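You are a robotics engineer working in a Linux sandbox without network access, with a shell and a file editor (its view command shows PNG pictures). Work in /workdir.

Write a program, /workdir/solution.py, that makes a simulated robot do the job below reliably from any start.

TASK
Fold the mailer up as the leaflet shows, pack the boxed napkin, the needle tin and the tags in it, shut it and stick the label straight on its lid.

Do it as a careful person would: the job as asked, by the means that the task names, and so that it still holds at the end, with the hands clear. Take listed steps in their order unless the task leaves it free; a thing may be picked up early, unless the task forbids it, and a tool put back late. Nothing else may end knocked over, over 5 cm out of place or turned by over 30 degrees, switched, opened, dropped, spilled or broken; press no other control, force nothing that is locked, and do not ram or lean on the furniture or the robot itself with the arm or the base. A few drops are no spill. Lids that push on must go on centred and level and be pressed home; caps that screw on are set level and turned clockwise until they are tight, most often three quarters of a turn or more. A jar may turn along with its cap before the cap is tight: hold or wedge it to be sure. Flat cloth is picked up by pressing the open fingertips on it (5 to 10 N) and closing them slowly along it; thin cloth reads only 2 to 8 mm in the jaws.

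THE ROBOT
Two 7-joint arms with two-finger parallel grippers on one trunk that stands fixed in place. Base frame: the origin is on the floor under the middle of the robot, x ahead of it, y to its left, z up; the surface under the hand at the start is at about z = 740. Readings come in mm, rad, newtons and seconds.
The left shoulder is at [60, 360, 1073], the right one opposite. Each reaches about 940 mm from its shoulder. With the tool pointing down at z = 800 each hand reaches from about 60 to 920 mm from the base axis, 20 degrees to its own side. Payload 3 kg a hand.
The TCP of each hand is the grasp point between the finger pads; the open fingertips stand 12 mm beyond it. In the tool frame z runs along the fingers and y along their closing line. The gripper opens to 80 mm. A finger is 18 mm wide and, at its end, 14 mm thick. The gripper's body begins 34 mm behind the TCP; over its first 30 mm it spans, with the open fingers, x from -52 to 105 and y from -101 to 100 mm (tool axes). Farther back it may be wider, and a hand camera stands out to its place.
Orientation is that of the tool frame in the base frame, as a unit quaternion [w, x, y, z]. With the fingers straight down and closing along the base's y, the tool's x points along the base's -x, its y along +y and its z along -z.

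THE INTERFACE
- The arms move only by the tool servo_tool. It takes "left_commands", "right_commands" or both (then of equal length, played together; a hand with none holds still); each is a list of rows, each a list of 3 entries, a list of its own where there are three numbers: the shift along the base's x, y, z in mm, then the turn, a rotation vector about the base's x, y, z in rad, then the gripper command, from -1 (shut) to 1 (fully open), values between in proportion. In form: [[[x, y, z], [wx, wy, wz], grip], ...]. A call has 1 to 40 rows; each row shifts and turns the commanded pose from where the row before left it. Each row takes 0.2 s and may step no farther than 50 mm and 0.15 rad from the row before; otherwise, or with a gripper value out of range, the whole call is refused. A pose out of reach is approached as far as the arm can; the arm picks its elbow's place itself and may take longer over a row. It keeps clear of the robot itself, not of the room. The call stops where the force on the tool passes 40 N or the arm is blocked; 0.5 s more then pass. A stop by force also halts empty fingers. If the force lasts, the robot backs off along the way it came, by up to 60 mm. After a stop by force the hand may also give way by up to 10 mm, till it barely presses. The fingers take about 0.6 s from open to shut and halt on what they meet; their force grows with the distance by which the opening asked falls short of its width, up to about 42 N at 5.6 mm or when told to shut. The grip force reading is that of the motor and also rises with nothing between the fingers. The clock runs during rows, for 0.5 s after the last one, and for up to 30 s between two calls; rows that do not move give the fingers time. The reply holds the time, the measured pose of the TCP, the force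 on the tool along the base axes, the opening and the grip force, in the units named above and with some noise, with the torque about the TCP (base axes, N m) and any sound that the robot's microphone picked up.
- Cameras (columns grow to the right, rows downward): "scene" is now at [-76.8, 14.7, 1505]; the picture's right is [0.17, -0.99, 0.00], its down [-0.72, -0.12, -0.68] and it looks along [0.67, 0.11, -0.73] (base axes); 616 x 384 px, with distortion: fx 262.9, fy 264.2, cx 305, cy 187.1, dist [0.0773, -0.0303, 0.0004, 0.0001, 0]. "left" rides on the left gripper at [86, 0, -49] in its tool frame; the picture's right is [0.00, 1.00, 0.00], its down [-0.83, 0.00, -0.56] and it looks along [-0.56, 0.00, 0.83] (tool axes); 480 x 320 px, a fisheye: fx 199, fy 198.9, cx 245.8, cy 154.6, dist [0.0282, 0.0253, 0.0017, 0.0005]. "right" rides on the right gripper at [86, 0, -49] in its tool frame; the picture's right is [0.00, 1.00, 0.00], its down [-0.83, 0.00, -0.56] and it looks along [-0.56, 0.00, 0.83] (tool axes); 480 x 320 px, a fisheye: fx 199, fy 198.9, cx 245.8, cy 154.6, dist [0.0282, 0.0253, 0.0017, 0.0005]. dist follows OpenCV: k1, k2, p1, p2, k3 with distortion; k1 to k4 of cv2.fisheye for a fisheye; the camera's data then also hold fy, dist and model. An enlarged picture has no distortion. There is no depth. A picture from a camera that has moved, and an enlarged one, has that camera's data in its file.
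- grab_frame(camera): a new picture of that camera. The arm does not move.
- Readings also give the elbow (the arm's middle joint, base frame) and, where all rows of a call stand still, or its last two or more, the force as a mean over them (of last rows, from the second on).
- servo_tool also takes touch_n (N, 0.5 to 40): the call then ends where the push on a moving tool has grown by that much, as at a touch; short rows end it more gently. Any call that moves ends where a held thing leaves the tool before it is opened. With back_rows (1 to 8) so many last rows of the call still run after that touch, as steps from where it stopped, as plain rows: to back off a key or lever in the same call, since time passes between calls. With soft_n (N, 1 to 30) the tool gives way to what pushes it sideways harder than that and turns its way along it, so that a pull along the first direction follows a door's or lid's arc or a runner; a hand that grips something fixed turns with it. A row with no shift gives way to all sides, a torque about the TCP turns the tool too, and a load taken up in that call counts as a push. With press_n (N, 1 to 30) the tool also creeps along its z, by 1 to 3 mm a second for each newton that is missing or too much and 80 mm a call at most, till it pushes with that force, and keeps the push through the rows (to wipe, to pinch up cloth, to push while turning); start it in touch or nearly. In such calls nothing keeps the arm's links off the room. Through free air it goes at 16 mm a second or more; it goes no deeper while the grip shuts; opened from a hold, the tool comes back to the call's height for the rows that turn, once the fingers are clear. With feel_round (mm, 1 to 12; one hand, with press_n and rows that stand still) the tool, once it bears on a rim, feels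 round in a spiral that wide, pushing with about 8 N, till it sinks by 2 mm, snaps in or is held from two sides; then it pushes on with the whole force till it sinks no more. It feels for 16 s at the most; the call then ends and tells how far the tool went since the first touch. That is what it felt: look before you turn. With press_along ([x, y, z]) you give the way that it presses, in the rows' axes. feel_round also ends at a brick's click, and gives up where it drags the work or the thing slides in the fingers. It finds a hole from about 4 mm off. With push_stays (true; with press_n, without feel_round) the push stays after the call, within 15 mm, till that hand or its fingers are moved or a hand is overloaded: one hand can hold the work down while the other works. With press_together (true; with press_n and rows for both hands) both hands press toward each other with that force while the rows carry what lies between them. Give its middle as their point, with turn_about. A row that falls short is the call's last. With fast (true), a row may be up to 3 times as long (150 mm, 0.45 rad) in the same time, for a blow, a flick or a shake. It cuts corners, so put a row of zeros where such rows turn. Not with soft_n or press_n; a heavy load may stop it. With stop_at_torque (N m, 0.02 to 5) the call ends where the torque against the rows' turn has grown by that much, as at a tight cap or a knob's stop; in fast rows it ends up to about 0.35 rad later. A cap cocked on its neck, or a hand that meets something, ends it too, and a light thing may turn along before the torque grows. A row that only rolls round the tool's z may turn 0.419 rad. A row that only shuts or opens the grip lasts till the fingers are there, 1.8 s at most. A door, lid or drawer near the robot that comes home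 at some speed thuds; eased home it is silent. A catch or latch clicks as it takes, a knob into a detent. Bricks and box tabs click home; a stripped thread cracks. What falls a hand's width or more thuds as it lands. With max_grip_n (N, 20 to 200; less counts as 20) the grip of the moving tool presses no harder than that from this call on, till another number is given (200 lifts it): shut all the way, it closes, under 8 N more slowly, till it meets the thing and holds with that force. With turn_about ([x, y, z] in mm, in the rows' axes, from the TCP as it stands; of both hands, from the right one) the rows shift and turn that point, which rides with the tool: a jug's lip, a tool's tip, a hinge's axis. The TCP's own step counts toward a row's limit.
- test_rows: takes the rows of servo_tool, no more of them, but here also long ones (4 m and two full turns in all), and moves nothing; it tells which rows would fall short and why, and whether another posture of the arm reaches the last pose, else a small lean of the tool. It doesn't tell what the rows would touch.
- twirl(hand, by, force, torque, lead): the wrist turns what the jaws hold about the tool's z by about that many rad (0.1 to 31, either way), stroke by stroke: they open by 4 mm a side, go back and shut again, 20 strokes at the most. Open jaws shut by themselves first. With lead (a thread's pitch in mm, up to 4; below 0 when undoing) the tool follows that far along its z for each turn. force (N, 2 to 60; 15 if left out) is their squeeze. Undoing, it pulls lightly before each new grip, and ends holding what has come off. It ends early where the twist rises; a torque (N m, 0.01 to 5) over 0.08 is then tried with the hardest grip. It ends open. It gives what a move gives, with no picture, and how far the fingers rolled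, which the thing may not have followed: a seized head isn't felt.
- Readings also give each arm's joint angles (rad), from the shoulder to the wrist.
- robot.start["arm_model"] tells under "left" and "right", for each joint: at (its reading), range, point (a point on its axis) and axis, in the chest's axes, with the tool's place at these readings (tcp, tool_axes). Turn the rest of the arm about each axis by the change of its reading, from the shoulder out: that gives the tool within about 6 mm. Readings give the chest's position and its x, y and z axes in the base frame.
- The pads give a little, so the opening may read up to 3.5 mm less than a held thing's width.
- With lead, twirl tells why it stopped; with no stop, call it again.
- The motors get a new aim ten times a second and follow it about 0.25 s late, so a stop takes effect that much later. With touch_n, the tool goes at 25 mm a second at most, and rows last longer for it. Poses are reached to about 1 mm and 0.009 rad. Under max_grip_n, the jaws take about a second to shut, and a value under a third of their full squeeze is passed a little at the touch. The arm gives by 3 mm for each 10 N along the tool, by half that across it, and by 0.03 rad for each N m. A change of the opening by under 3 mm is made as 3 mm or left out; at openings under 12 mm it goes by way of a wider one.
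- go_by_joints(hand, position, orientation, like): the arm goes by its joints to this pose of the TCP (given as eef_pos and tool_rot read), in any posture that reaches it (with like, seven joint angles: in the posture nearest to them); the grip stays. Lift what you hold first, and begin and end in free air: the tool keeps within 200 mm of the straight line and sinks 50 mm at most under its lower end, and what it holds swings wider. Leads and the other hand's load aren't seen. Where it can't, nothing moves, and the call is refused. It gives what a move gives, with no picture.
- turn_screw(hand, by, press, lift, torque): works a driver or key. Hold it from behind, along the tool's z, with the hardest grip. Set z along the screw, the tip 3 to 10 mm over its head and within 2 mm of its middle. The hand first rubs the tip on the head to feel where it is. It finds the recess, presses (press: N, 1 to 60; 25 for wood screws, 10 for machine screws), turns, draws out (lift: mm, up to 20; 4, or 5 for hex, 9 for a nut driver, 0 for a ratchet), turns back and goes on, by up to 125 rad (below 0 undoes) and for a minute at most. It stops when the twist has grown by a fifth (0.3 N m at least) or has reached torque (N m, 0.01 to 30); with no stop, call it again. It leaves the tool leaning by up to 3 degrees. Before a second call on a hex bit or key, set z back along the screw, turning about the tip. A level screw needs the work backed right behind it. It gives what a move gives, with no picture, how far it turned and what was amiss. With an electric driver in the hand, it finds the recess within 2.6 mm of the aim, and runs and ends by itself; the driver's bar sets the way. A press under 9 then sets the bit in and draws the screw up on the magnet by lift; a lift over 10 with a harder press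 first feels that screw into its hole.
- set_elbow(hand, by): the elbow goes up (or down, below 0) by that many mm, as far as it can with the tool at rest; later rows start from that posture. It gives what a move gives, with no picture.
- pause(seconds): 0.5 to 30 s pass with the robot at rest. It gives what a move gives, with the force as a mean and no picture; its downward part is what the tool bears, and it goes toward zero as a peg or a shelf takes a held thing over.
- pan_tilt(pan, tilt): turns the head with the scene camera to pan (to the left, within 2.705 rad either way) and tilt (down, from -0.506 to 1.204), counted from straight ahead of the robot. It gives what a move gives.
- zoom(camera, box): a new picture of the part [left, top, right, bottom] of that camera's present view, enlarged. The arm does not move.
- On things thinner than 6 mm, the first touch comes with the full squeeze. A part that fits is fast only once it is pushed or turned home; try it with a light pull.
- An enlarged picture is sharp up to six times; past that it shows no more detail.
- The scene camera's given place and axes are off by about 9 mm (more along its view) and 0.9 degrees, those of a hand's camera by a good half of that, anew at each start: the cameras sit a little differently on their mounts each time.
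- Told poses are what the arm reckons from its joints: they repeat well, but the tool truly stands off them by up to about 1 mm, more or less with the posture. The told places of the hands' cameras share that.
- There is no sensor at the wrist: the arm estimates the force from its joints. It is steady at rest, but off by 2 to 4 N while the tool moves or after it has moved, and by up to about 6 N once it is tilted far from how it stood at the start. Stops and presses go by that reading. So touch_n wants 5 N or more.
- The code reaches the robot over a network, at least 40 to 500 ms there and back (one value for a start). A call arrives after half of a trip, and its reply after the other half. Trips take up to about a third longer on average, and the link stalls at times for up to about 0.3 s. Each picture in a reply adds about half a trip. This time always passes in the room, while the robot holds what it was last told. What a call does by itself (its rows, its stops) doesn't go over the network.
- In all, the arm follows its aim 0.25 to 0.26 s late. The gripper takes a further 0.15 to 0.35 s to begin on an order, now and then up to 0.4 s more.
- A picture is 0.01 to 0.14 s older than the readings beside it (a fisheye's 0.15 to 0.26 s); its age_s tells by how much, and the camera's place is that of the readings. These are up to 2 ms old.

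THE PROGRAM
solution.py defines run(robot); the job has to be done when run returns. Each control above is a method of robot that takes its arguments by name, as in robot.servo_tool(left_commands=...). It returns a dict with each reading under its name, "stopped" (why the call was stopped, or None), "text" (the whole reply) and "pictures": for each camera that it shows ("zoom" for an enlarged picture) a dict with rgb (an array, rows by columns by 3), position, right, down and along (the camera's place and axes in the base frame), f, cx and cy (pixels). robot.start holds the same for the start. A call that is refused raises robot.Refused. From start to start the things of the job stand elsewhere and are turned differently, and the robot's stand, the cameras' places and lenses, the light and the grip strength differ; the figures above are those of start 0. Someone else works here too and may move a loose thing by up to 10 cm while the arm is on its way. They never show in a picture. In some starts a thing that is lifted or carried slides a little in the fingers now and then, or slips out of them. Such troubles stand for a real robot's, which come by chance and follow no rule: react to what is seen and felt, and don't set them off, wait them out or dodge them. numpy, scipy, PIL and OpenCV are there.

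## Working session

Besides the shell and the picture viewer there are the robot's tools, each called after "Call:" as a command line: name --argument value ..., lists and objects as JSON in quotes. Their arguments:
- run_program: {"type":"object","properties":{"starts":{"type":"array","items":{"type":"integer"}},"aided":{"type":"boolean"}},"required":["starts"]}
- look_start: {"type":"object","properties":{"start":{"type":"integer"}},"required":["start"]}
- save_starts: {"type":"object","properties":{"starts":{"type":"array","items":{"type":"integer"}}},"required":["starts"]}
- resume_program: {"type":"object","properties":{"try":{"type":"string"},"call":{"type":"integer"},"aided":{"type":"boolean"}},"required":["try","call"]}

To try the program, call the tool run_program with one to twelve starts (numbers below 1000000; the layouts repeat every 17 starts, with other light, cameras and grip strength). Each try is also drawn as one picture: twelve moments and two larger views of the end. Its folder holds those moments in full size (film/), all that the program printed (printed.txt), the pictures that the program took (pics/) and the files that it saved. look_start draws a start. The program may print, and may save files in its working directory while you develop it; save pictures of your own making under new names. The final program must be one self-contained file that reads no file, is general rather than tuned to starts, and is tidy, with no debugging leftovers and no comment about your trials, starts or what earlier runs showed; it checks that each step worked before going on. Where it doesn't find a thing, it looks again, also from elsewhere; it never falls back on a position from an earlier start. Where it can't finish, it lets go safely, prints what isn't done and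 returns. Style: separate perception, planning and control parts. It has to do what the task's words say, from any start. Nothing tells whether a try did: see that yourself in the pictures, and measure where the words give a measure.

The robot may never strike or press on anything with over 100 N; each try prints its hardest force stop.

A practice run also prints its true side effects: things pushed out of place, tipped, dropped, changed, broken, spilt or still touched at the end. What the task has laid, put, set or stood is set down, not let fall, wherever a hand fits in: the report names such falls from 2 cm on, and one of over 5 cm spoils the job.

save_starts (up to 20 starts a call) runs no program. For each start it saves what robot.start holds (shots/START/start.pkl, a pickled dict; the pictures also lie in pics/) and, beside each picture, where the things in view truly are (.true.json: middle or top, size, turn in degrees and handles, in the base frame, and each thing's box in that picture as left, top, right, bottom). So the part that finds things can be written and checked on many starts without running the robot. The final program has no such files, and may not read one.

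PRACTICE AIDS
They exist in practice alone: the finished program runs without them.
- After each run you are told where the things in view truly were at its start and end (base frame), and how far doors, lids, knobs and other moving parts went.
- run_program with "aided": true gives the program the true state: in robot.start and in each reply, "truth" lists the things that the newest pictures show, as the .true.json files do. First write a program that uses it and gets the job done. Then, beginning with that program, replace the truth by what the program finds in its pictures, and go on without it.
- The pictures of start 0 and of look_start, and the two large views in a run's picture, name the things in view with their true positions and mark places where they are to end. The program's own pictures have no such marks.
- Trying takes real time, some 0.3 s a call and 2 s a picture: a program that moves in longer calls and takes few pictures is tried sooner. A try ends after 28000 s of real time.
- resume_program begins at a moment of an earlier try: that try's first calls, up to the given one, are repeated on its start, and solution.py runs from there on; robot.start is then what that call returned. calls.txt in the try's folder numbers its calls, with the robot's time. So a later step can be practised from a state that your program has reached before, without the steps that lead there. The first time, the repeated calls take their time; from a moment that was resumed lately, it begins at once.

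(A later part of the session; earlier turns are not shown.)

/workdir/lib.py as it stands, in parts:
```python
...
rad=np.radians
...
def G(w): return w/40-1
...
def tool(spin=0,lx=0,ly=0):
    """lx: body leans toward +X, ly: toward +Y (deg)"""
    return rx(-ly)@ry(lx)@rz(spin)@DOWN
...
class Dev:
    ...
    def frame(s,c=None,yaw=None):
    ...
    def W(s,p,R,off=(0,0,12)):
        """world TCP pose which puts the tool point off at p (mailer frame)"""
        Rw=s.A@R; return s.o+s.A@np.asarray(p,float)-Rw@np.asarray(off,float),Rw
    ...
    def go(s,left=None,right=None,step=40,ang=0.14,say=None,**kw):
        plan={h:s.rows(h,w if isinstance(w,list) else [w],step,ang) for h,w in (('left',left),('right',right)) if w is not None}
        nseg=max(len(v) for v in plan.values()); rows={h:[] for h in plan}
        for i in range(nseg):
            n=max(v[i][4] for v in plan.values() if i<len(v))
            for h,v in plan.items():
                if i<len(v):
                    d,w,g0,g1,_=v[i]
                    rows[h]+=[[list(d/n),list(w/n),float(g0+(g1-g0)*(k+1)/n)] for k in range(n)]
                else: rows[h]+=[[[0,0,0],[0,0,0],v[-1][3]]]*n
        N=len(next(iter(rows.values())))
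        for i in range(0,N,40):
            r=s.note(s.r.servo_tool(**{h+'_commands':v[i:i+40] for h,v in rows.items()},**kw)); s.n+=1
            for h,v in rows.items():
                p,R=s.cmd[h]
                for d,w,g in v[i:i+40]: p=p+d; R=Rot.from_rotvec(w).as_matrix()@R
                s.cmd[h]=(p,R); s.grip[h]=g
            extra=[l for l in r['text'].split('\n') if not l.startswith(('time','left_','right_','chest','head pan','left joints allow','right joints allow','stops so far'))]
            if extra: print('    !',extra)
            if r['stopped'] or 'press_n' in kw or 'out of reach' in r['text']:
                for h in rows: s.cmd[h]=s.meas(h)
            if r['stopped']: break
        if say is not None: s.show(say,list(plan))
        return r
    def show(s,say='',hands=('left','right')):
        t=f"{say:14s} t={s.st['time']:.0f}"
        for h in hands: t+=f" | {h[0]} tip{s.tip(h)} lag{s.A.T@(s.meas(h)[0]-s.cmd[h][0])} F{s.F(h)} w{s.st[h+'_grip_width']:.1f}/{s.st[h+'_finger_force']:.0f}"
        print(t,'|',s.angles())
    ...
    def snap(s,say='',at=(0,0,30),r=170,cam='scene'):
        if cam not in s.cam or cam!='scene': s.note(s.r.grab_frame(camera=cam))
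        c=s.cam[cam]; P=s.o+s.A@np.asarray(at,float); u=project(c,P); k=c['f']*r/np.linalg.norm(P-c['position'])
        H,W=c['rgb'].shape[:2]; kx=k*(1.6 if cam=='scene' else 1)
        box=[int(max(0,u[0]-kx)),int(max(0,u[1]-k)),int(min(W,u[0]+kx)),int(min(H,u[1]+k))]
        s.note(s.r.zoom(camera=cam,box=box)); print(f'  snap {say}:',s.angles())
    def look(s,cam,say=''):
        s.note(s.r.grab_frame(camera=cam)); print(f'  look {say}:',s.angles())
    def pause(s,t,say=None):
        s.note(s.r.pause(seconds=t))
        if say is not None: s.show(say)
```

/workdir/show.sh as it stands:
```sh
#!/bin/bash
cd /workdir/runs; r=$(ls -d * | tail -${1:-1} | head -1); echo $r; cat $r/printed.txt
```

Call:
run_program --starts '[10]' --aided true

```text
start 10: the program ran to its end; ended at 78 s after 32 calls; force stops 5, the hardest at 54 N; side effects: mailer is still touched; picture: runs/011_start10/film.png
truly, at the start (base frame, mm): mailer middle [453.0, 136.0, 741.0], turned -86.0 degrees; boxed napkin middle [512.0, -239.0, 754.0], turned -173.0 degrees; mailer inside top [457.0, 136.0, 743.0], turned -86.0 degrees; needle tin middle [553.0, -155.0, 754.0], turned -180.0 degrees; tags middle [457.0, -163.0, 754.0], turned -171.0 degrees; label middle [521.0, -334.0, 821.0], turned -175.0 degrees; mailer back wall middle [537.0, 142.0, 741.0], turned to -0.0 degrees (shut 90.0, open 0.0); mailer lid middle [619.0, 149.0, 741.0], turned to -0.0 degrees (shut 90.0, open 0.0); label feeder middle [525.0, -379.0, 783.0], turned -175.0 degrees; mailer left lid wing middle [611.0, 249.0, 741.0], turned to 0.0 degrees (shut 90.0, open 0.0); mailer left back ear middle [527.0, 250.0, 741.0], turned to 0.0 degrees (shut 90.0, open 0.0); mailer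 right lid wing middle [626.0, 48.0, 741.0], turned to 0.0 degrees (shut 90.0, open 0.0); mailer right back ear middle [544.0, 35.0, 741.0], turned to 0.0 degrees (shut 90.0, open 0.0); mailer tuck flap middle [698.0, 155.0, 741.0], turned to -0.0 degrees (shut 90.0, open 0.0); mailer left outer wall middle [444.0, 257.0, 741.0], turned to -0.0 degrees (shut 90.0, open 0.0); mailer right outer wall middle [462.0, 15.0, 741.0], turned to -0.0 degrees (shut 90.0, open 0.0)
truly, at the end (base frame, mm): mailer middle [419.0, 139.0, 741.0], turned -82.0 degrees; boxed napkin middle [512.0, -239.0, 754.0], turned -173.0 degrees; mailer inside top [423.0, 140.0, 743.0], turned -82.0 degrees; needle tin middle [553.0, -155.0, 754.0], turned -180.0 degrees; tags middle [457.0, -163.0, 754.0], turned -171.0 degrees; label middle [521.0, -334.0, 821.0], turned -175.0 degrees; mailer left outer wall middle [402.0, 259.0, 741.0], turned to 0.0 degrees (shut 90.0, open 0.0); mailer front wall middle [336.0, 128.0, 742.0], turned to 0.0 degrees (shut 90.0, open 0.0); mailer right front ear middle [352.0, 21.0, 742.0], turned to 0.2 degrees (shut 90.0, open 0.0); mailer left front ear middle [322.0, 234.0, 742.0], turned to 0.1 degrees (shut 90.0, open 0.0); mailer left back ear middle [485.0, 257.0, 742.0], turned to 0.1 degrees (shut 90.0, open 0.0); mailer left wall top middle [397.0, 295.0, 741.0], turned to 0.0 degrees (shut 90.0, open 0.0); mailer back wall middle [502.0, 151.0, 741.0], turned to -0.0 degrees (shut 90.0, open 0.0); mailer left inner wall middle [392.0, 329.0, 742.0], turned to 0.0 degrees (shut 90.0, open 0.0); mailer right outer wall middle [436.0, 19.0, 741.0], turned to -0.0 degrees (shut 90.0, open 0.0); mailer left lid wing middle [569.0, 262.0, 742.0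], turned to 0.0 degrees (shut 90.0, open 0.0)
truly, parts that move: mailer back wall turns from 90 (shut) to 0 (open) degrees: -0 at the start, -0 to -0 on the way, -0 at the end; mailer lid turns from 90 (shut) to 0 (open) degrees: -0 at the start, -0 to -0 on the way, -0 at the end; mailer left lid wing turns from 90 (shut) to 0 (open) degrees: 0 at the start, 0 to 0 on the way, 0 at the end; mailer left back ear turns from 90 (shut) to 0 (open) degrees: 0 at the start, 0 to 0.1 on the way, 0.1 at the end; mailer right lid wing turns from 90 (shut) to 0 (open) degrees: 0 at the start, 0 to 0 on the way, 0 at the end; mailer right back ear turns from 90 (shut) to 0 (open) degrees: 0 at the start, 0 to 0 on the way, 0 at the end; mailer tuck flap turns from 90 (shut) to 0 (open) degrees: -0 at the start, -0 to -0 on the way, -0 at the end; mailer left outer wall turns from 90 (shut) to 0 (open) degrees: -0 at the start, -0 to -0 on the way, 0 at the end
.8] lag[0. 0. 0.] F[-2.8 -6.6 -2.6] w0.0/0 |  M[-3.1  8.6  1. ] yaw-82 tilt0
    ! ['stopped in row 5 (right hand): the force on the tool passed its limit at 52 N (the readings are from after the stop); the commanded pose is now the measured one']
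q90            t=29 | r tip[  49.  -128.3   -4.7] lag[0. 0. 0.] F[-0.8 -7.9 -2. ] w0.0/0 |  M[-2.1  8.5  1. ] yaw-82 tilt0
F              t=31 | l tip[-51.8   2.    7.2] lag[-1.7  2.   8.2] F[ 2.1 -1.3  2.3] w65.3/0 | r tip[  49.  -128.4   -4.8] lag[-0.  -0.1 -0.1] F[-1.1 -7.1 -2.2] w0.0/0 |  M[-2.1  8.5  1. ] yaw-82 tilt0
off            t=32 | r tip[  49.6 -119.2   15.4] lag[-0.4  0.8  0.4] F[-1.2 -2.2 -0.2] w0.0/0 |  M[-2.1  8.5  1. ] yaw-82 tilt0
wait           t=36 | l tip[-51.8   2.1   7.2] lag[-1.7  2.1  8.2] F[ 1.7 -1.6  2.4] w65.5/0 | r tip[  49.7 -119.3   15.1] lag[-0.3  0.6  0.1] F[-0.1 -2.2  0. ] w0.0/0 |  M[-2.1  8.5  1. ] yaw-82 tilt0
  snap :  M[-2.1  8.5  1. ] yaw-82 tilt0
q110           t=38 | r tip[ 49.5 -46.4  40.2] lag[-0.5  0.6  0.2] F[-0.5 -2.9  1.6] w0.0/0 |  M[-2.1  8.5  1. ] yaw-82 tilt0
F              t=40 | l tip[-51.8   2.1   7.2] lag[-1.7  2.1  8.2] F[ 1.8 -1.7  2.3] w65.5/0 | r tip[ 49.6 -46.4  40.3] lag[-0.4  0.6  0.3] F[-1.1 -2.9  1.6] w0.0/0 |  M[-2.1  8.5  1. ] yaw-82 tilt0
off            t=42 | r tip[  49.5 -119.9   25.2] lag[-0.5  0.1  0.1] F[-3.1  0.4  1.9] w0.0/0 |  M[-2.1  8.5  1. ] yaw-82 tilt0
wait           t=46 | l tip[-51.8   2.1   7.2] lag[-1.7  2.1  8.2] F[ 1.8 -1.6  2.4] w65.5/0 | r tip[  49.7 -119.7   25.2] lag[-0.3  0.2  0.2] F[-2.8  0.6  2. ] w0.0/0 |  M[-2.1  8.5  1. ] yaw-82 tilt0
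q130           t=49 | r tip[ 49.4 -28.9  40.1] lag[-0.6  0.2  0.1] F[ 0.6 -2.6  1.5] w0.0/0 |  M[-2.1  8.5  1. ] yaw-82 tilt0
F              t=51 | l tip[-51.8   2.1   7.2] lag[-1.7  2.1  8.2] F[ 1.9 -1.8  2.3] w65.5/0 | r tip[ 49.5 -29.   40.2] lag[-0.5  0.1  0.2] F[ 0.4 -2.7  1.6] w0.0/0 |  M[-2.1  8.5  1. ] yaw-82 tilt0
off            t=54 | r tip[  49.2 -119.    26. ] lag[-0.9  0.9  0.9] F[-1.7  0.7  1.6] w0.0/0 |  M[-2.1  8.5  1. ] yaw-82 tilt0
wait           t=57 | l tip[-51.8   2.1   7.2] lag[-1.7  2.1  8.2] F[ 1.7 -1.7  2.3] w65.5/0 | r tip[  49.  -119.2   25.9] lag[-1.   0.7  0.9] F[-2.   0.2  1.5] w0.0/0 |  M[-2.1  8.5  1. ] yaw-82 tilt0
wait           t=78 | l tip[-51.8   2.1   7.2] lag[-1.7  2.1  8.2] F[ 1.8 -1.7  2.2] w65.5/0 | r tip[  49.  -119.2   25.9] lag[-1.   0.7  0.9] F[-2.1  0.4  1.5] w0.0/0 |  M[-2.1  8.5  1. ] yaw-82 tilt0
  snap :  M[-2.1  8.5  1. ] yaw-82 tilt0
```

```bash
cd /workdir; ./show.sh | head -12
```

```text
011_start10
  frame [453.1 136. ] -85.68
above base     t=3 | l tip[-30.7   0.2   9.9] lag[-0.7  0.2 -0.1] F[ 0.5 -0.7  1.1] w65.5/0 |  M[ 0.  -0.1  1. ] yaw-86 tilt0
touch base     t=5 | l tip[-30.    0.6   3.2] lag[0.  0.6 3.2] F[-0.3 -3.2  8.6] w65.3/0 |  M[ 0.  -0.1  1. ] yaw-86 tilt0
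drag           t=7 | l tip[-30.3   1.1   3.4] lag[-0.4  1.1  3.4] F[-1.3  1.9  8.9] w65.3/0 |  M[ 0. 43.  1.] yaw-84 tilt0
up             t=8 | l tip[-30.4  -0.1  19.1] lag[-0.5 -0.1 -0.9] F[ 0.3 -0.9 -0.9] w65.5/0 |  M[ 0. 43.  2.] yaw-84 tilt0
  frame [410.8 136.1] -84.38
above          t=9 | l tip[-48.9   0.4  12. ] lag[1.1 0.4 0. ] F[ 1.1 -1.5  0.8] w65.5/0 |  M[0.1 0.2 2. ] yaw-84 tilt0
hold           t=11 | l tip[-50.4   0.3   6.5] lag[-0.4  0.3  7.5] F[ 0.5 -5.5 27.1] w65.5/0 |  M[0.1 0.2 1. ] yaw-84 tilt0
    ! ["right hand out of reach, approached as far as the arm can: row 19 (row 19: the arm would meet the robot's body; short by 23.0 mm and 0.0 rad)"]
right above    t=16 | r tip[  51.  -142.    -1.5] lag[0. 0. 0.] F[-1.9 -1.4  2.7] w0.0/16 |  M[0.1 0.2 1. ] yaw-84 tilt0
  snap :  M[0.1 0.2 1. ] yaw-84 tilt0
```

```bash
cd /workdir; python3 - <<'EOF'
s=open('lib.py').read()
s=s.replace("""        if say is not None: s.show(say,list(plan))
        return r""","""        if say is not None: s.show(say,list(plan))
        if s.strict and ((r['stopped'] and 'touch_n' not in kw) or 'out of reach' in r['text']):
            s.show('ABORT'); s.snap(); raise SystemExit
        return r""")
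s=s.replace("s.n=0\n","s.n=0; s.strict=True\n")
open('lib.py','w').write(s)
EOF
cat > solution.py <<'EOF'
import sys; sys.path.insert(0,'/workdir')
from lib import *
def run(robot):
    try: go(Dev(robot))
    except SystemExit: pass
def go(d):
    d.frame()
    X=25
    RL=tool(0,-10,35)
    d.go(left=[d.W([X-5,25,100],RL)+(-1,),d.W([X-5,25,20],RL)],say='above base')
    d.go(left=d.W([X-5,25,0],RL),step=2,say='touch base')
    RR=tool(0,0,0)
    d.go(right=[d.W([X+100,-135,200],RR)+(-1,),d.W([X+60,-135,40],RR),d.W([X,-135,20],RR)],say='right above')
    d.go(right=d.W([X,-135,-1.],RR),step=3,say='touch table')
    d.look('right')
    for y in (-125,-122,-120):
        d.go(right=d.W([X,y,-1],RR),step=2,say=f'y{y}')
    r=65-4.5
    def P(a,r): return [X,-51.5-8-r*np.cos(rad(a)),r*np.sin(rad(a))]
    for a in (3,6,10,15,20,30,40,50,60):
        d.go(right=d.W(P(a,r),RR),step=2,say=f'a{a}')
    d.snap()
    RR=tool(0,0,-10)
    def Q(a,h=40): return [X,-51.5-8-(h-1.5)/np.tan(rad(a))-1.5/np.sin(rad(a)),h]
    for a in (60,75,90):
        d.go(right=d.W(Q(a,35),RR),step=5,say=f'q{a}')
    d.pause(1,'F')
    d.go(right=d.W([X,-130,10],RR),step=8,say=f'off')
    d.pause(3,'wait')
    d.snap()
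EOF
```

```text
(no output)
```

Call:
run_program --starts '[13]' --aided true

```text
start 13: the program ran to its end; ended at 15 s after 7 calls; force stops 1, the hardest at 40 N; side effects: mailer is still touched; picture: runs/012_start13/film.png
truly, at the start (base frame, mm): mailer middle [556.0, 215.0, 741.0], turned -70.0 degrees; boxed napkin middle [547.0, -271.0, 754.0], turned -108.0 degrees; mailer inside top [559.0, 216.0, 743.0], turned -70.0 degrees; needle tin middle [488.0, -198.0, 754.0], turned -115.0 degrees; tags middle [455.0, -288.0, 754.0], turned -106.0 degrees; label middle [636.0, -304.0, 821.0], turned -110.0 degrees; label feeder middle [679.0, -319.0, 783.0], turned -110.0 degrees; mailer back wall middle [635.0, 243.0, 741.0], turned to -0.0 degrees (shut 90.0, open 0.0); order board middle [589.0, -286.0, 743.0], turned -110.0 degrees; mailer right outer wall middle [596.0, 101.0, 741.0], turned to -0.0 degrees (shut 90.0, open 0.0); mailer front wall middle [477.0, 186.0, 741.0], turned to 0.0 degrees (shut 90.0, open 0.0); mailer right back ear middle [669.0, 141.0, 741.0], turned to 0.0 degrees (shut 90.0, open 0.0); mailer right front ear middle [514.0, 86.0, 741.0], turned to -0.0 degrees (shut 90.0, open 0.0); mailer right wall top middle [608.0, 67.0, 741.0], turned to -0.0 degrees (shut 90.0, open 0.0); mailer right inner wall middle [620.0, 34.0, 741.0], turned to -0.0 degrees (shut 90.0, open 0.0); mailer left outer wall middle [515.0, 329.0, 741.0], turned to -0.0 degrees (shut 90.0, open 0.0)
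truly, at the end (base frame, mm): mailer middle [556.0, 214.0, 741.0], turned -70.0 degrees; boxed napkin middle [547.0, -271.0, 754.0], turned -108.0 degrees; mailer inside top [560.0, 216.0, 743.0], turned -70.0 degrees; needle tin middle [488.0, -198.0, 754.0], turned -115.0 degrees; tags middle [455.0, -288.0, 754.0], turned -106.0 degrees; label middle [636.0, -304.0, 821.0], turned -110.0 degrees; mailer front wall middle [478.0, 186.0, 741.0], turned to -0.0 degrees (shut 90.0, open 0.0); mailer back wall middle [636.0, 243.0, 741.0], turned to 0.0 degrees (shut 90.0, open 0.0); mailer right front ear middle [515.0, 85.0, 742.0], turned to 0.0 degrees (shut 90.0, open 0.0); mailer right back ear middle [670.0, 141.0, 742.0], turned to 0.0 degrees (shut 90.0, open 0.0); mailer right outer wall middle [597.0, 100.0, 742.0], turned to 0.0 degrees (shut 90.0, open 0.0); mailer lid middle [713.0, 270.0, 742.0], turned to -0.0 degrees (shut 90.0, open 0.0); mailer left back ear middle [598.0, 343.0, 742.0], turned to 0.0 degrees (shut 90.0, open 0.0); mailer left front ear middle [443.0, 288.0, 741.0], turned to -0.0 degrees (shut 90.0, open 0.0); mailer right wall top middle [609.0, 67.0, 742.0], turned to -0.0 degrees (shut 90.0, open 0.0); mailer left outer wall middle [516.0, 328.0, 742.0], turned to 0.0 degrees (shut 90.0, open 0.0)
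truly, parts that move: mailer back wall turns from 90 (shut) to 0 (open) degrees: -0 at the start, -0 to -0 on the way, 0 at the end; mailer right outer wall turns from 90 (shut) to 0 (open) degrees: -0 at the start, -0 to -0 on the way, 0 at the end; mailer front wall turns from 90 (shut) to 0 (open) degrees: 0 at the start, 0 to 0 on the way, -0 at the end; mailer right back ear turns from 90 (shut) to 0 (open) degrees: 0 at the start, 0 to 0 on the way, 0 at the end; mailer right front ear turns from 90 (shut) to 0 (open) degrees: -0 at the start, -0 to -0 on the way, 0 at the end; mailer right wall top turns from 90 (shut) to 0 (open) degrees: -0 at the start, -0 to -0 on the way, -0 at the end; mailer right inner wall turns from 90 (shut) to 0 (open) degrees: -0 at the start, -0 to -0 on the way, -0 at the end; mailer left outer wall turns from 90 (shut) to 0 (open) degrees: -0 at the start, -0 to -0 on the way, 0 at the end
  frame [555.6 214.6] -70.42
above base     t=2 | l tip[20.4 25.2 20. ] lag[0.4 0.3 0. ] F[ 3.2 -4.7  0.2] w0.0/25 |  M[-0.2  0.5  1. ] yaw-70 tilt0
touch base     t=5 | l tip[20.3 25.5  8.1] lag[0.3 0.5 8.1] F[-3.  -9.6 22.1] w0.0/26 |  M[0.7 0.2 1. ] yaw-70 tilt0
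right above    t=10 | r tip[  24.9 -135.7   19.9] lag[-0.1 -0.6 -0.1] F[-1.7  0.4  0.1] w0.0/25 |  M[0.7 0.2 1. ] yaw-70 tilt0
touch table    t=12 | r tip[  25.1 -135.3    0.1] lag[ 0.1 -0.3  1.1] F[-0.1 -1.   3.9] w0.0/25 |  M[0.7 0.2 1. ] yaw-70 tilt0
  look :  M[0.7 0.2 1. ] yaw-70 tilt0
    ! ['stopped in row 5 (right hand): the force on the tool passed its limit at 40 N (the readings are from after the stop); the commanded pose is now the measured one']
y-125          t=15 | r tip[  24.7 -129.6    0.4] lag[0. 0. 0.] F[-1.2 -0.1  1.8] w10.1/0 |  M[0.7 0.2 1. ] yaw-70 tilt0
ABORT          t=15 | l tip[20.5 26.4  9.2] lag[0.5 1.4 9.2] F[ 0.2 -3.7  5.7] w0.0/25 | r tip[  24.7 -129.6    0.4] lag[0. 0. 0.] F[-1.2 -0.1  1.8] w10.1/0 |  M[0.7 0.2 1. ] yaw-70 tilt0
  snap :  M[0.7 0.2 1. ] yaw-70 tilt0
```

```bash
cd /workdir; sed -i 's/\[X,-135,-1.\]/[X,-130,0.8]/; s/\[X,y,-1\]/[X,y,0.8]/; s/\[X,-135,20\]/[X,-130,20]/; s/r\*np.sin(rad(a))\]/0.8+r*np.sin(rad(a))]/' solution.py
```

```text
(no output)
```

Call:
run_program --starts '[13]' --aided true

```text
start 13: the program ran to its end; ended at 47 s after 25 calls; force stops 0; side effects: mailer is still touched; picture: runs/013_start13/film.png
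truly, at the start (base frame, mm): mailer middle [556.0, 215.0, 741.0], turned -70.0 degrees; boxed napkin middle [547.0, -271.0, 754.0], turned -108.0 degrees; mailer inside top [559.0, 216.0, 743.0], turned -70.0 degrees; needle tin middle [488.0, -198.0, 754.0], turned -115.0 degrees; tags middle [455.0, -288.0, 754.0], turned -106.0 degrees; label middle [636.0, -304.0, 821.0], turned -110.0 degrees; label feeder middle [679.0, -319.0, 783.0], turned -110.0 degrees; mailer back wall middle [635.0, 243.0, 741.0], turned to -0.0 degrees (shut 90.0, open 0.0); order board middle [589.0, -286.0, 743.0], turned -110.0 degrees; mailer right outer wall middle [596.0, 101.0, 741.0], turned to -0.0 degrees (shut 90.0, open 0.0); mailer front wall middle [477.0, 186.0, 741.0], turned to 0.0 degrees (shut 90.0, open 0.0); mailer right back ear middle [669.0, 141.0, 741.0], turned to 0.0 degrees (shut 90.0, open 0.0); mailer right front ear middle [514.0, 86.0, 741.0], turned to -0.0 degrees (shut 90.0, open 0.0); mailer right wall top middle [608.0, 67.0, 741.0], turned to -0.0 degrees (shut 90.0, open 0.0); mailer right inner wall middle [620.0, 34.0, 741.0], turned to -0.0 degrees (shut 90.0, open 0.0); mailer left outer wall middle [515.0, 329.0, 741.0], turned to -0.0 degrees (shut 90.0, open 0.0)
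truly, at the end (base frame, mm): mailer middle [559.0, 215.0, 741.0], turned -71.0 degrees; boxed napkin middle [547.0, -271.0, 754.0], turned -108.0 degrees; mailer inside top [563.0, 216.0, 743.0], turned -71.0 degrees; needle tin middle [488.0, -198.0, 754.0], turned -115.0 degrees; tags middle [455.0, -288.0, 754.0], turned -106.0 degrees; label middle [636.0, -304.0, 821.0], turned -110.0 degrees; mailer back wall middle [639.0, 243.0, 741.0], turned to 0.0 degrees (shut 90.0, open 0.0); mailer front wall middle [480.0, 187.0, 741.0], turned to -0.0 degrees (shut 90.0, open 0.0); mailer right front ear middle [517.0, 86.0, 742.0], turned to 0.0 degrees (shut 90.0, open 0.0); mailer right back ear middle [673.0, 141.0, 742.0], turned to 0.0 degrees (shut 90.0, open 0.0); mailer right outer wall middle [600.0, 101.0, 742.0], turned to 0.1 degrees (shut 90.0, open 0.0); mailer left back ear middle [602.0, 344.0, 742.0], turned to 0.0 degrees (shut 90.0, open 0.0); mailer lid middle [716.0, 270.0, 742.0], turned to -0.0 degrees (shut 90.0, open 0.0); mailer left outer wall middle [519.0, 329.0, 741.0], turned to 0.0 degrees (shut 90.0, open 0.0); mailer right wall top middle [611.0, 67.0, 742.0], turned to -0.0 degrees (shut 90.0, open 0.0); mailer left front ear middle [446.0, 289.0, 742.0], turned to 0.0 degrees (shut 90.0, open 0.0)
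truly, parts that move: mailer back wall turns from 90 (shut) to 0 (open) degrees: -0 at the start, -0 to 0.1 on the way, 0 at the end; mailer right outer wall turns from 90 (shut) to 0 (open) degrees: -0 at the start, -0 to 0.1 on the way, 0.1 at the end; mailer front wall turns from 90 (shut) to 0 (open) degrees: 0 at the start, 0 to 7.1 on the way, -0 at the end; mailer right back ear turns from 90 (shut) to 0 (open) degrees: 0 at the start, 0 to 0 on the way, 0 at the end; mailer right front ear turns from 90 (shut) to 0 (open) degrees: -0 at the start, -0 to -0 on the way, 0 at the end; mailer right wall top turns from 90 (shut) to 0 (open) degrees: -0 at the start, -0 to -0 on the way, -0 at the end; mailer right inner wall turns from 90 (shut) to 0 (open) degrees: -0 at the start, -0 to -0 on the way, -0 at the end; mailer left outer wall turns from 90 (shut) to 0 (open) degrees: -0 at the start, -0 to -0 on the way, 0 at the end
 ] yaw-70 tilt0
y-125          t=14 | r tip[  25.1 -125.6    0.8] lag[ 0.1 -0.6  0. ] F[-0.8  0.5  1.6] w0.0/25 |  M[0.7 0.2 1. ] yaw-70 tilt0
y-122          t=15 | r tip[  24.8 -124.1    1.1] lag[-0.2 -2.   0.3] F[-0.7 -3.7  2.2] w0.0/25 |  M[0.5 2.4 1. ] yaw-71 tilt0
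y-120          t=16 | r tip[  24.7 -122.3    1. ] lag[-0.3 -2.3  0.2] F[-0.3 -6.4  2.8] w0.0/25 |  M[0.8 3.4 1. ] yaw-71 tilt0
a3             t=18 | r tip[  24.6 -122.1    2.9] lag[-0.3 -2.2 -1.1] F[-1.1 -4.3  1.2] w0.0/25 | F=2 M[0.8 3.4 1. ] yaw-71 tilt0
a6             t=19 | r tip[  24.4 -122.     6.3] lag[-0.5 -2.3 -0.8] F[-1.3 -3.4  1. ] w0.0/25 | F=4 M[0.8 3.4 1. ] yaw-71 tilt0
a10            t=21 | r tip[  24.7 -121.6    9.9] lag[-0.3 -2.5 -1.4] F[-2.  -5.3  0.7] w0.0/25 | F=7 M[0.8 3.4 1. ] yaw-71 tilt0
a15            t=22 | r tip[  25.5 -117.9   17. ] lag[0.5 0.  0.5] F[-1.5  0.5  1.7] w0.0/25 |  M[0.8 3.4 1. ] yaw-71 tilt0
a20            t=24 | r tip[  25.2 -117.    21.4] lag[ 0.2 -0.6 -0.1] F[-0.7  0.6  1.3] w0.0/25 |  M[0.8 3.4 1. ] yaw-71 tilt0
a30            t=26 | r tip[  25.7 -112.1   31.3] lag[ 0.8 -0.2  0.2] F[-2.   1.3  0.6] w0.0/25 |  M[0.8 3.4 1. ] yaw-71 tilt0
a40            t=28 | r tip[  26.1 -106.6   39.8] lag[ 1.1 -0.7  0.1] F[-1.8  0.6  0.4] w0.0/26 |  M[0.8 3.4 1. ] yaw-71 tilt0
a50            t=30 | r tip[ 25.6 -98.8  46.8] lag[ 0.6 -0.5 -0.3] F[-0.7  0.1  0.1] w0.0/25 |  M[0.8 3.4 1. ] yaw-71 tilt0
a60            t=32 | r tip[ 25.2 -89.7  52.7] lag[ 0.2  0.1 -0.5] F[-0.8 -0.6  0.7] w0.0/25 |  M[0.8 3.4 1. ] yaw-71 tilt0
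  snap :  M[0.8 3.4 1. ] yaw-71 tilt0
q60            t=34 | r tip[ 25.6 -80.5  34.4] lag[ 0.5  0.1 -0.6] F[-1.9  1.3  1.1] w0.0/25 |  M[0.8 3.4 1. ] yaw-71 tilt0
q75            t=36 | r tip[ 25.7 -70.   34.7] lag[ 0.6 -0.  -0.3] F[-1.1  0.7  0.8] w0.0/25 |  M[0.8 3.4 1. ] yaw-71 tilt0
q90            t=37 | r tip[ 25.7 -61.5  34.9] lag[ 0.6 -0.4 -0.1] F[-1.1  0.1  0.4] w0.0/25 |  M[0.8 3.4 1. ] yaw-71 tilt0
F              t=39 | l tip[20.8 28.5  8.1] lag[0.8 3.4 8.1] F[-1.  -3.6 18.5] w0.0/24 | r tip[ 25.7 -61.4  34.9] lag[ 0.6 -0.4 -0.1] F[-1.1  0.3  0.6] w0.0/25 |  M[0.8 3.4 1. ] yaw-71 tilt0
off            t=42 | r tip[  25.4 -129.8    9.6] lag[ 0.3  0.2 -0.4] F[-1.   0.9  0.2] w0.0/25 |  M[0.8 3.4 1. ] yaw-71 tilt0
wait           t=46 | l tip[20.8 28.5  8.1] lag[0.8 3.4 8.1] F[-0.9 -3.6 18.5] w0.0/25 | r tip[  25.2 -129.8    9.5] lag[ 0.2  0.2 -0.5] F[-1.   1.   0.1] w0.0/25 |  M[0.8 3.4 1. ] yaw-71 tilt0
  snap :  M[0.8 3.4 1. ] yaw-71 tilt0
```

```bash
cd /workdir; cat > solution.py <<'EOF'
import sys; sys.path.insert(0,'/workdir')
from lib import *
def run(robot):
    try: go(Dev(robot))
    except SystemExit: pass
def go(d):
    d.frame()
    for name,R,g,z0,press in (('open',tool(-90,0,0),G(60),3,2),('open hard',tool(-90,0,0),G(60),3,6),('shut',tool(-90,0,0),-1,3,3),('lean x',tool(-90,-25,0),G(60),6.3,3),('lean y',tool(0,0,25),G(60),6.3,3)):
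        d.frame()
        d.go(left=[d.W([0,10,30],R)+(g,),d.W([0,10,z0+3],R)])
        d.go(left=d.W([0,10,z0-press],R),step=2,say=name)
        for y in (0,-10,-20):
            d.go(left=d.W([0,y,z0-press],R),step=4,say=f'  drag{y-10}')
        d.go(left=d.W([0,10,z0-press],R),step=10,say=f'  back')
        d.go(left=d.W([0,10,30],R))
EOF
```

```text
(no output)
```

Call:
run_program --starts '[13]' --aided true

```text
start 13: the program ran to its end; ended at 11 s after 7 calls; force stops 1, the hardest at 40 N; side effects: mailer is still touched; picture: runs/014_start13/film.png
truly, at the start (base frame, mm): mailer middle [556.0, 215.0, 741.0], turned -70.0 degrees; boxed napkin middle [547.0, -271.0, 754.0], turned -108.0 degrees; mailer inside top [559.0, 216.0, 743.0], turned -70.0 degrees; needle tin middle [488.0, -198.0, 754.0], turned -115.0 degrees; tags middle [455.0, -288.0, 754.0], turned -106.0 degrees; label middle [636.0, -304.0, 821.0], turned -110.0 degrees; label feeder middle [679.0, -319.0, 783.0], turned -110.0 degrees; mailer back wall middle [635.0, 243.0, 741.0], turned to -0.0 degrees (shut 90.0, open 0.0); order board middle [589.0, -286.0, 743.0], turned -110.0 degrees; mailer right outer wall middle [596.0, 101.0, 741.0], turned to -0.0 degrees (shut 90.0, open 0.0); mailer front wall middle [477.0, 186.0, 741.0], turned to 0.0 degrees (shut 90.0, open 0.0); mailer right back ear middle [669.0, 141.0, 741.0], turned to 0.0 degrees (shut 90.0, open 0.0); mailer right front ear middle [514.0, 86.0, 741.0], turned to -0.0 degrees (shut 90.0, open 0.0); mailer right wall top middle [608.0, 67.0, 741.0], turned to -0.0 degrees (shut 90.0, open 0.0); mailer right inner wall middle [620.0, 34.0, 741.0], turned to -0.0 degrees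 (shut 90.0, open 0.0); mailer left outer wall middle [515.0, 329.0, 741.0], turned to -0.0 degrees (shut 90.0, open 0.0)
truly, at the end (base frame, mm): mailer middle [552.0, 212.0, 741.0], turned -70.0 degrees; boxed napkin middle [547.0, -271.0, 754.0], turned -108.0 degrees; mailer inside top [556.0, 213.0, 743.0], turned -70.0 degrees; needle tin middle [488.0, -198.0, 754.0], turned -115.0 degrees; tags middle [455.0, -288.0, 754.0], turned -106.0 degrees; label middle [636.0, -304.0, 821.0], turned -110.0 degrees; mailer front wall middle [473.0, 183.0, 742.0], turned to 0.1 degrees (shut 90.0, open 0.0); mailer back wall middle [631.0, 240.0, 741.0], turned to -0.0 degrees (shut 90.0, open 0.0); mailer left outer wall middle [511.0, 326.0, 742.0], turned to 0.0 degrees (shut 90.0, open 0.0); mailer right outer wall middle [593.0, 98.0, 742.0], turned to 0.0 degrees (shut 90.0, open 0.0); mailer left front ear middle [438.0, 285.0, 742.0], turned to 0.0 degrees (shut 90.0, open 0.0); mailer right front ear middle [511.0, 83.0, 742.0], turned to 0.0 degrees (shut 90.0, open 0.0); mailer left back ear middle [594.0, 341.0, 742.0], turned to 0.0 degrees (shut 90.0, open 0.0); mailer right back ear middle [666.0, 138.0, 741.0], turned to 0.0 degrees (shut 90.0, open 0.0); mailer left wall top middle [499.0, 359.0, 742.0], turned to -0.0 degrees (shut 90.0, open 0.0); mailer right wall top middle [605.0, 64.0, 742.0], turned to -0.0 degrees (shut 90.0, open 0.0)
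truly, parts that move: mailer back wall turns from 90 (shut) to 0 (open) degrees: -0 at the start, -0 to -0 on the way, -0 at the end; mailer right outer wall turns from 90 (shut) to 0 (open) degrees: -0 at the start, -0 to -0 on the way, 0 at the end; mailer front wall turns from 90 (shut) to 0 (open) degrees: 0 at the start, 0 to 0.1 on the way, 0.1 at the end; mailer right back ear turns from 90 (shut) to 0 (open) degrees: 0 at the start, 0 to 0 on the way, 0 at the end; mailer right front ear turns from 90 (shut) to 0 (open) degrees: -0 at the start, -0 to -0 on the way, 0 at the end; mailer right wall top turns from 90 (shut) to 0 (open) degrees: -0 at the start, -0 to -0 on the way, -0 at the end; mailer right inner wall turns from 90 (shut) to 0 (open) degrees: -0 at the start, -0 to -0 on the way, -0 at the end; mailer left outer wall turns from 90 (shut) to 0 (open) degrees: -0 at the start, -0 to -0 on the way, 0 at the end
  frame [555.6 214.6] -70.42
  frame [555.6 214.6] -70.42
open           t=4 | l tip[-0.   9.6  3.2] lag[-0.1 -0.4  2.2] F[-0.6 -1.5  7.2] w60.1/0 |  M[-0.2  0.5  1. ] yaw-70 tilt0
  drag-10      t=6 | l tip[0.3 0.4 3.3] lag[0.3 0.4 2.3] F[-0.9  1.6  5.8] w60.1/1 |  M[ 1. -2.  1.] yaw-70 tilt0
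  drag-20      t=7 | l tip[ 0.1 -9.5  3.2] lag[0.  0.5 2.2] F[-0.6  2.4  4.7] w59.7/0 |  M[ 1.3 -4.2  1. ] yaw-70 tilt0
  drag-30      t=9 | l tip[ -0.2 -18.9   3.4] lag[-0.2  1.1  2.4] F[-0.1  3.6  4.8] w60.1/0 |  M[ 1.2 -7.4  1. ] yaw-70 tilt0
    ! ['stopped in row 3 (left hand): the force on the tool passed its limit at 40 N (the readings are from after the stop); the commanded pose is now the measured one']
  back         t=10 | l tip[-0.5 -7.8  3.2] lag[0. 0. 0.] F[-0.1  0.8  0. ] w60.1/0 |  M[ 1.3 -4.2  1. ] yaw-70 tilt0
ABORT          t=10 | l tip[-0.5 -7.8  3.2] lag[0. 0. 0.] F[-0.1  0.8  0. ] w60.1/0 | r tip[ 513.3 -218.1  283.3] lag[-0.1  0.1  0.1] F[-0.1  0.4  0.2] w80.0/0 |  M[ 1.3 -4.2  1. ] yaw-70 tilt0
  snap :  M[ 1.3 -4.2  1. ] yaw-70 tilt0
```

```bash
cd /workdir; ./show.sh | head -8
```

```text
014_start13
  frame [555.6 214.6] -70.42
  frame [555.6 214.6] -70.42
open           t=4 | l tip[-0.   9.6  3.2] lag[-0.1 -0.4  2.2] F[-0.6 -1.5  7.2] w60.1/0 |  M[-0.2  0.5  1. ] yaw-70 tilt0
  drag-10      t=6 | l tip[0.3 0.4 3.3] lag[0.3 0.4 2.3] F[-0.9  1.6  5.8] w60.1/1 |  M[ 1. -2.  1.] yaw-70 tilt0
  drag-20      t=7 | l tip[ 0.1 -9.5  3.2] lag[0.  0.5 2.2] F[-0.6  2.4  4.7] w59.7/0 |  M[ 1.3 -4.2  1. ] yaw-70 tilt0
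  drag-30      t=9 | l tip[ -0.2 -18.9   3.4] lag[-0.2  1.1  2.4] F[-0.1  3.6  4.8] w60.1/0 |  M[ 1.2 -7.4  1. ] yaw-70 tilt0
    ! ['stopped in row 3 (left hand): the force on the tool passed its limit at 40 N (the readings are from after the stop); the commanded pose is now the measured one']
```

```bash
cd /workdir
cat > solution.py <<'EOF'
import sys; sys.path.insert(0,'/workdir')
from lib import *
def run(robot):
    try: go(Dev(robot))
    except SystemExit: pass
def go(d):
    d.frame()
    R=tool(0,0,-10)
    d.go(left=[d.W([0,290,60],R),d.W([0,290,10],R)])
    d.go(left=d.W([0,290,2.3],R),step=3,say='behind')
    d.go(left=d.W([0,284-70,2.3],R),step=5,say='pushed')
    d.go(left=[d.W([0,284-65,10],R),d.W([0,150,120],R)])
    d.look('left')
    d.frame()
    X=-40
    def wall(a,s=45,dn=0,ds=0):
        R=tool(-90,0,a-90); c,sn=np.cos(rad(a)),np.sin(rad(a)); s=s+ds
        return d.W([X,-51.5-s*c-dn*sn,1.5+s*sn-dn*c],R,off=(0,0,0))
    d.go(left=[wall(90,150),wall(40,120),wall(40,80,14)],say='before')
    d.go(left=[wall(40,45,14)],step=5,say='round')
    d.snap()
    d.go(left=[wall(40,45,0)+(G(50),)],step=3,say='closing')
    d.go(left=[wall(40,45,0)+(G(20),)],step=3,say='closing')
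    d.go(left=[wall(40,45,0)+(-1,)],step=3,say='closed')
    d.snap()
    for A in (60,90,110,130):
        d.go(left=[wall(a) for a in np.linspace(40,A,6)],say=f'a{A}')
        d.pause(1,'F')
        d.go(left=wall(A)+(G(30),),say='open30')
        d.go(left=wall(A-20)+(G(70),),say='open70')
        d.pause(2,'rest')
        d.snap()
        d.go(left=wall(40)+(G(70),))
        d.go(left=wall(40)+(-1,),say='grip')
EOF
```

```text
(no output)
```

Call:
run_program --starts '[14]' --aided true

```text
start 14: the program ran to its end; ended at 17 s after 7 calls; force stops 0; side effects: none; picture: runs/015_start14/film.png
truly, at the start (base frame, mm): mailer middle [555.0, 323.0, 741.0], turned -88.0 degrees; boxed napkin middle [770.0, -152.0, 754.0], turned 21.0 degrees; mailer inside top [559.0, 323.0, 743.0], turned -88.0 degrees; needle tin middle [750.0, -244.0, 754.0], turned 14.0 degrees; tags middle [841.0, -212.0, 754.0], turned 23.0 degrees; label middle [739.0, -62.0, 821.0], turned 19.0 degrees; label feeder middle [724.0, -19.0, 783.0], turned 19.0 degrees; mailer front wall middle [471.0, 320.0, 741.0], turned to -0.0 degrees (shut 90.0, open 0.0); order board middle [755.0, -110.0, 743.0], turned 19.0 degrees; mailer right front ear middle [477.0, 212.0, 741.0], turned to -0.0 degrees (shut 90.0, open 0.0); mailer right outer wall middle [560.0, 202.0, 741.0], turned to -0.0 degrees (shut 90.0, open 0.0); mailer left front ear middle [468.0, 427.0, 741.0], turned to -0.0 degrees (shut 90.0, open 0.0); mailer right wall top middle [561.0, 166.0, 741.0], turned to -0.0 degrees (shut 90.0, open 0.0); mailer right inner wall middle [562.0, 131.0, 741.0], turned to -0.0 degrees (shut 90.0, open 0.0); mailer left outer wall middle [550.0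, 444.0, 741.0], turned to -0.0 degrees (shut 90.0, open 0.0); mailer back wall middle [639.0, 326.0, 741.0], turned to -0.0 degrees (shut 90.0, open 0.0)
truly, at the end (base frame, mm): mailer middle [485.0, 320.0, 742.0], turned -88.0 degrees; boxed napkin middle [770.0, -152.0, 754.0], turned 21.0 degrees; mailer inside top [489.0, 320.0, 743.0], turned -88.0 degrees; needle tin middle [750.0, -244.0, 754.0], turned 14.0 degrees; tags middle [841.0, -212.0, 754.0], turned 23.0 degrees; label middle [739.0, -62.0, 821.0], turned 19.0 degrees; mailer front wall middle [402.0, 317.0, 741.0], turned to -0.0 degrees (shut 90.0, open 0.0); mailer right front ear middle [407.0, 209.0, 741.0], turned to 0.0 degrees (shut 90.0, open 0.0); mailer right outer wall middle [490.0, 199.0, 742.0], turned to 0.0 degrees (shut 90.0, open 0.0); mailer back wall middle [570.0, 323.0, 742.0], turned to -0.0 degrees (shut 90.0, open 0.0); mailer left back ear middle [564.0, 431.0, 742.0], turned to 0.0 degrees (shut 90.0, open 0.0); mailer right wall top middle [491.0, 163.0, 742.0], turned to -0.0 degrees (shut 90.0, open 0.0); mailer right back ear middle [572.0, 216.0, 742.0], turned to 0.0 degrees (shut 90.0, open 0.0); mailer right inner wall middle [493.0, 128.0, 742.0], turned to -0.0 degrees (shut 90.0, open 0.0); mailer lid middle [652.0, 326.0, 742.0], turned to 0.0 degrees (shut 90.0, open 0.0); mailer left lid wing middle [648.0, 427.0, 742.0], turned to 0.0 degrees (shut 90.0, open 0.0)
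truly, parts that move: mailer front wall turns from 90 (shut) to 0 (open) degrees: -0 at the start, -0 to -0 on the way, -0 at the end; mailer right front ear turns from 90 (shut) to 0 (open) degrees: -0 at the start, -0 to -0 on the way, 0 at the end; mailer right outer wall turns from 90 (shut) to 0 (open) degrees: -0 at the start, -0 to -0 on the way, 0 at the end; mailer left front ear turns from 90 (shut) to 0 (open) degrees: -0 at the start, -0 to -0 on the way, 0 at the end; mailer right wall top turns from 90 (shut) to 0 (open) degrees: -0 at the start, -0 to -0 on the way, -0 at the end; mailer right inner wall turns from 90 (shut) to 0 (open) degrees: -0 at the start, -0 to -0 on the way, -0 at the end; mailer left outer wall turns from 90 (shut) to 0 (open) degrees: -0 at the start, -0 to -0 on the way, 0 at the end; mailer back wall turns from 90 (shut) to 0 (open) degrees: -0 at the start, -0 to -0 on the way, -0 at the end
  frame [555. 323.] -87.8
behind         t=5 | l tip[  0.  289.7   2.7] lag[ 0.  -0.3  0.4] F[-0.1 -0.6 -0.5] w80.0/0 |  M[-0. -0.  1.] yaw-88 tilt0
pushed         t=8 | l tip[  0.5 214.4   1.7] lag[ 0.5  0.4 -0.6] F[-0.6 -0.5  0.3] w80.0/0 |  M[  0.3 -69.1   2. ] yaw-88 tilt0
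  look :  M[  0.3 -70.1   2. ] yaw-88 tilt0
  frame [485.3 320. ] -87.88
    ! ["left hand out of reach, approached as far as the arm can: row 17 (row 17: the arm would meet the robot's body; short by 10.0 mm and 0.07 rad)"]
before         t=16 | l tip[ -38.7 -101.4   95.4] lag[0. 0. 0.] F[ 0.3 -1.2  0.5] w80.0/0 |  M[-0.  -0.3  2. ] yaw-88 tilt0
ABORT          t=16 | l tip[ -38.7 -101.4   95.4] lag[0. 0. 0.] F[ 0.3 -1.2  0.5] w80.0/0 | r tip[510.1  71.2 251.5] lag[ 0.1 -0.1  0. ] F[ 0.4  0.8 -0.3] w80.0/0 |  M[-0.  -0.3  2. ] yaw-88 tilt0
  snap :  M[-0.  -0.3  2. ] yaw-88 tilt0
```

```bash
cd /workdir; cat > solution.py <<'EOF'
import sys; sys.path.insert(0,'/workdir')
from lib import *
def run(robot):
    try: go(Dev(robot))
    except SystemExit: pass
def go(d):
    d.look('left')
    d.frame()
    d.go(left=d.W([-200,100,250],tool(0)))
    X=40
    def wall(a,s=45,dn=0,ds=0):
        R=tool(90,0,a-90); c,sn=np.cos(rad(a)),np.sin(rad(a)); s=s+ds
        return d.W([X,-51.5-s*c-dn*sn,1.5+s*sn-dn*c],R,off=(0,0,0))
    d.go(right=[d.W([250,-100,250],tool(45,0,-20)),wall(40,150),wall(40,80,14)],say='before')
    d.go(right=[wall(40,45,14)],step=5,say='round')
    d.snap()
    d.go(right=[wall(40,45,0)+(G(50),)],step=3,say='closing')
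    d.go(right=[wall(40,45,0)+(G(20),)],step=3,say='closing')
    d.go(right=[wall(40,45,0)+(-1,)],step=3,say='closed')
    d.snap()
    for A in (60,90,110,130):
        d.go(right=[wall(a) for a in np.linspace(40,A,6)],say=f'a{A}')
        d.pause(1,'F')
        d.go(right=wall(A)+(G(30),),say='open30')
        d.go(right=wall(A-20)+(G(70),),say='open70')
        d.pause(2,'rest')
        d.snap()
        d.go(right=wall(40)+(G(70),))
        d.go(right=wall(40)+(-1,),say='grip')
EOF
cat runs/015_start14/calls.txt
```

```text
1 3.4 s servo_tool
2 4.6 s servo_tool
3 8.4 s servo_tool
4 10.2 s servo_tool
5 10.3 s grab_frame
6 16.5 s servo_tool
7 16.6 s zoom
```

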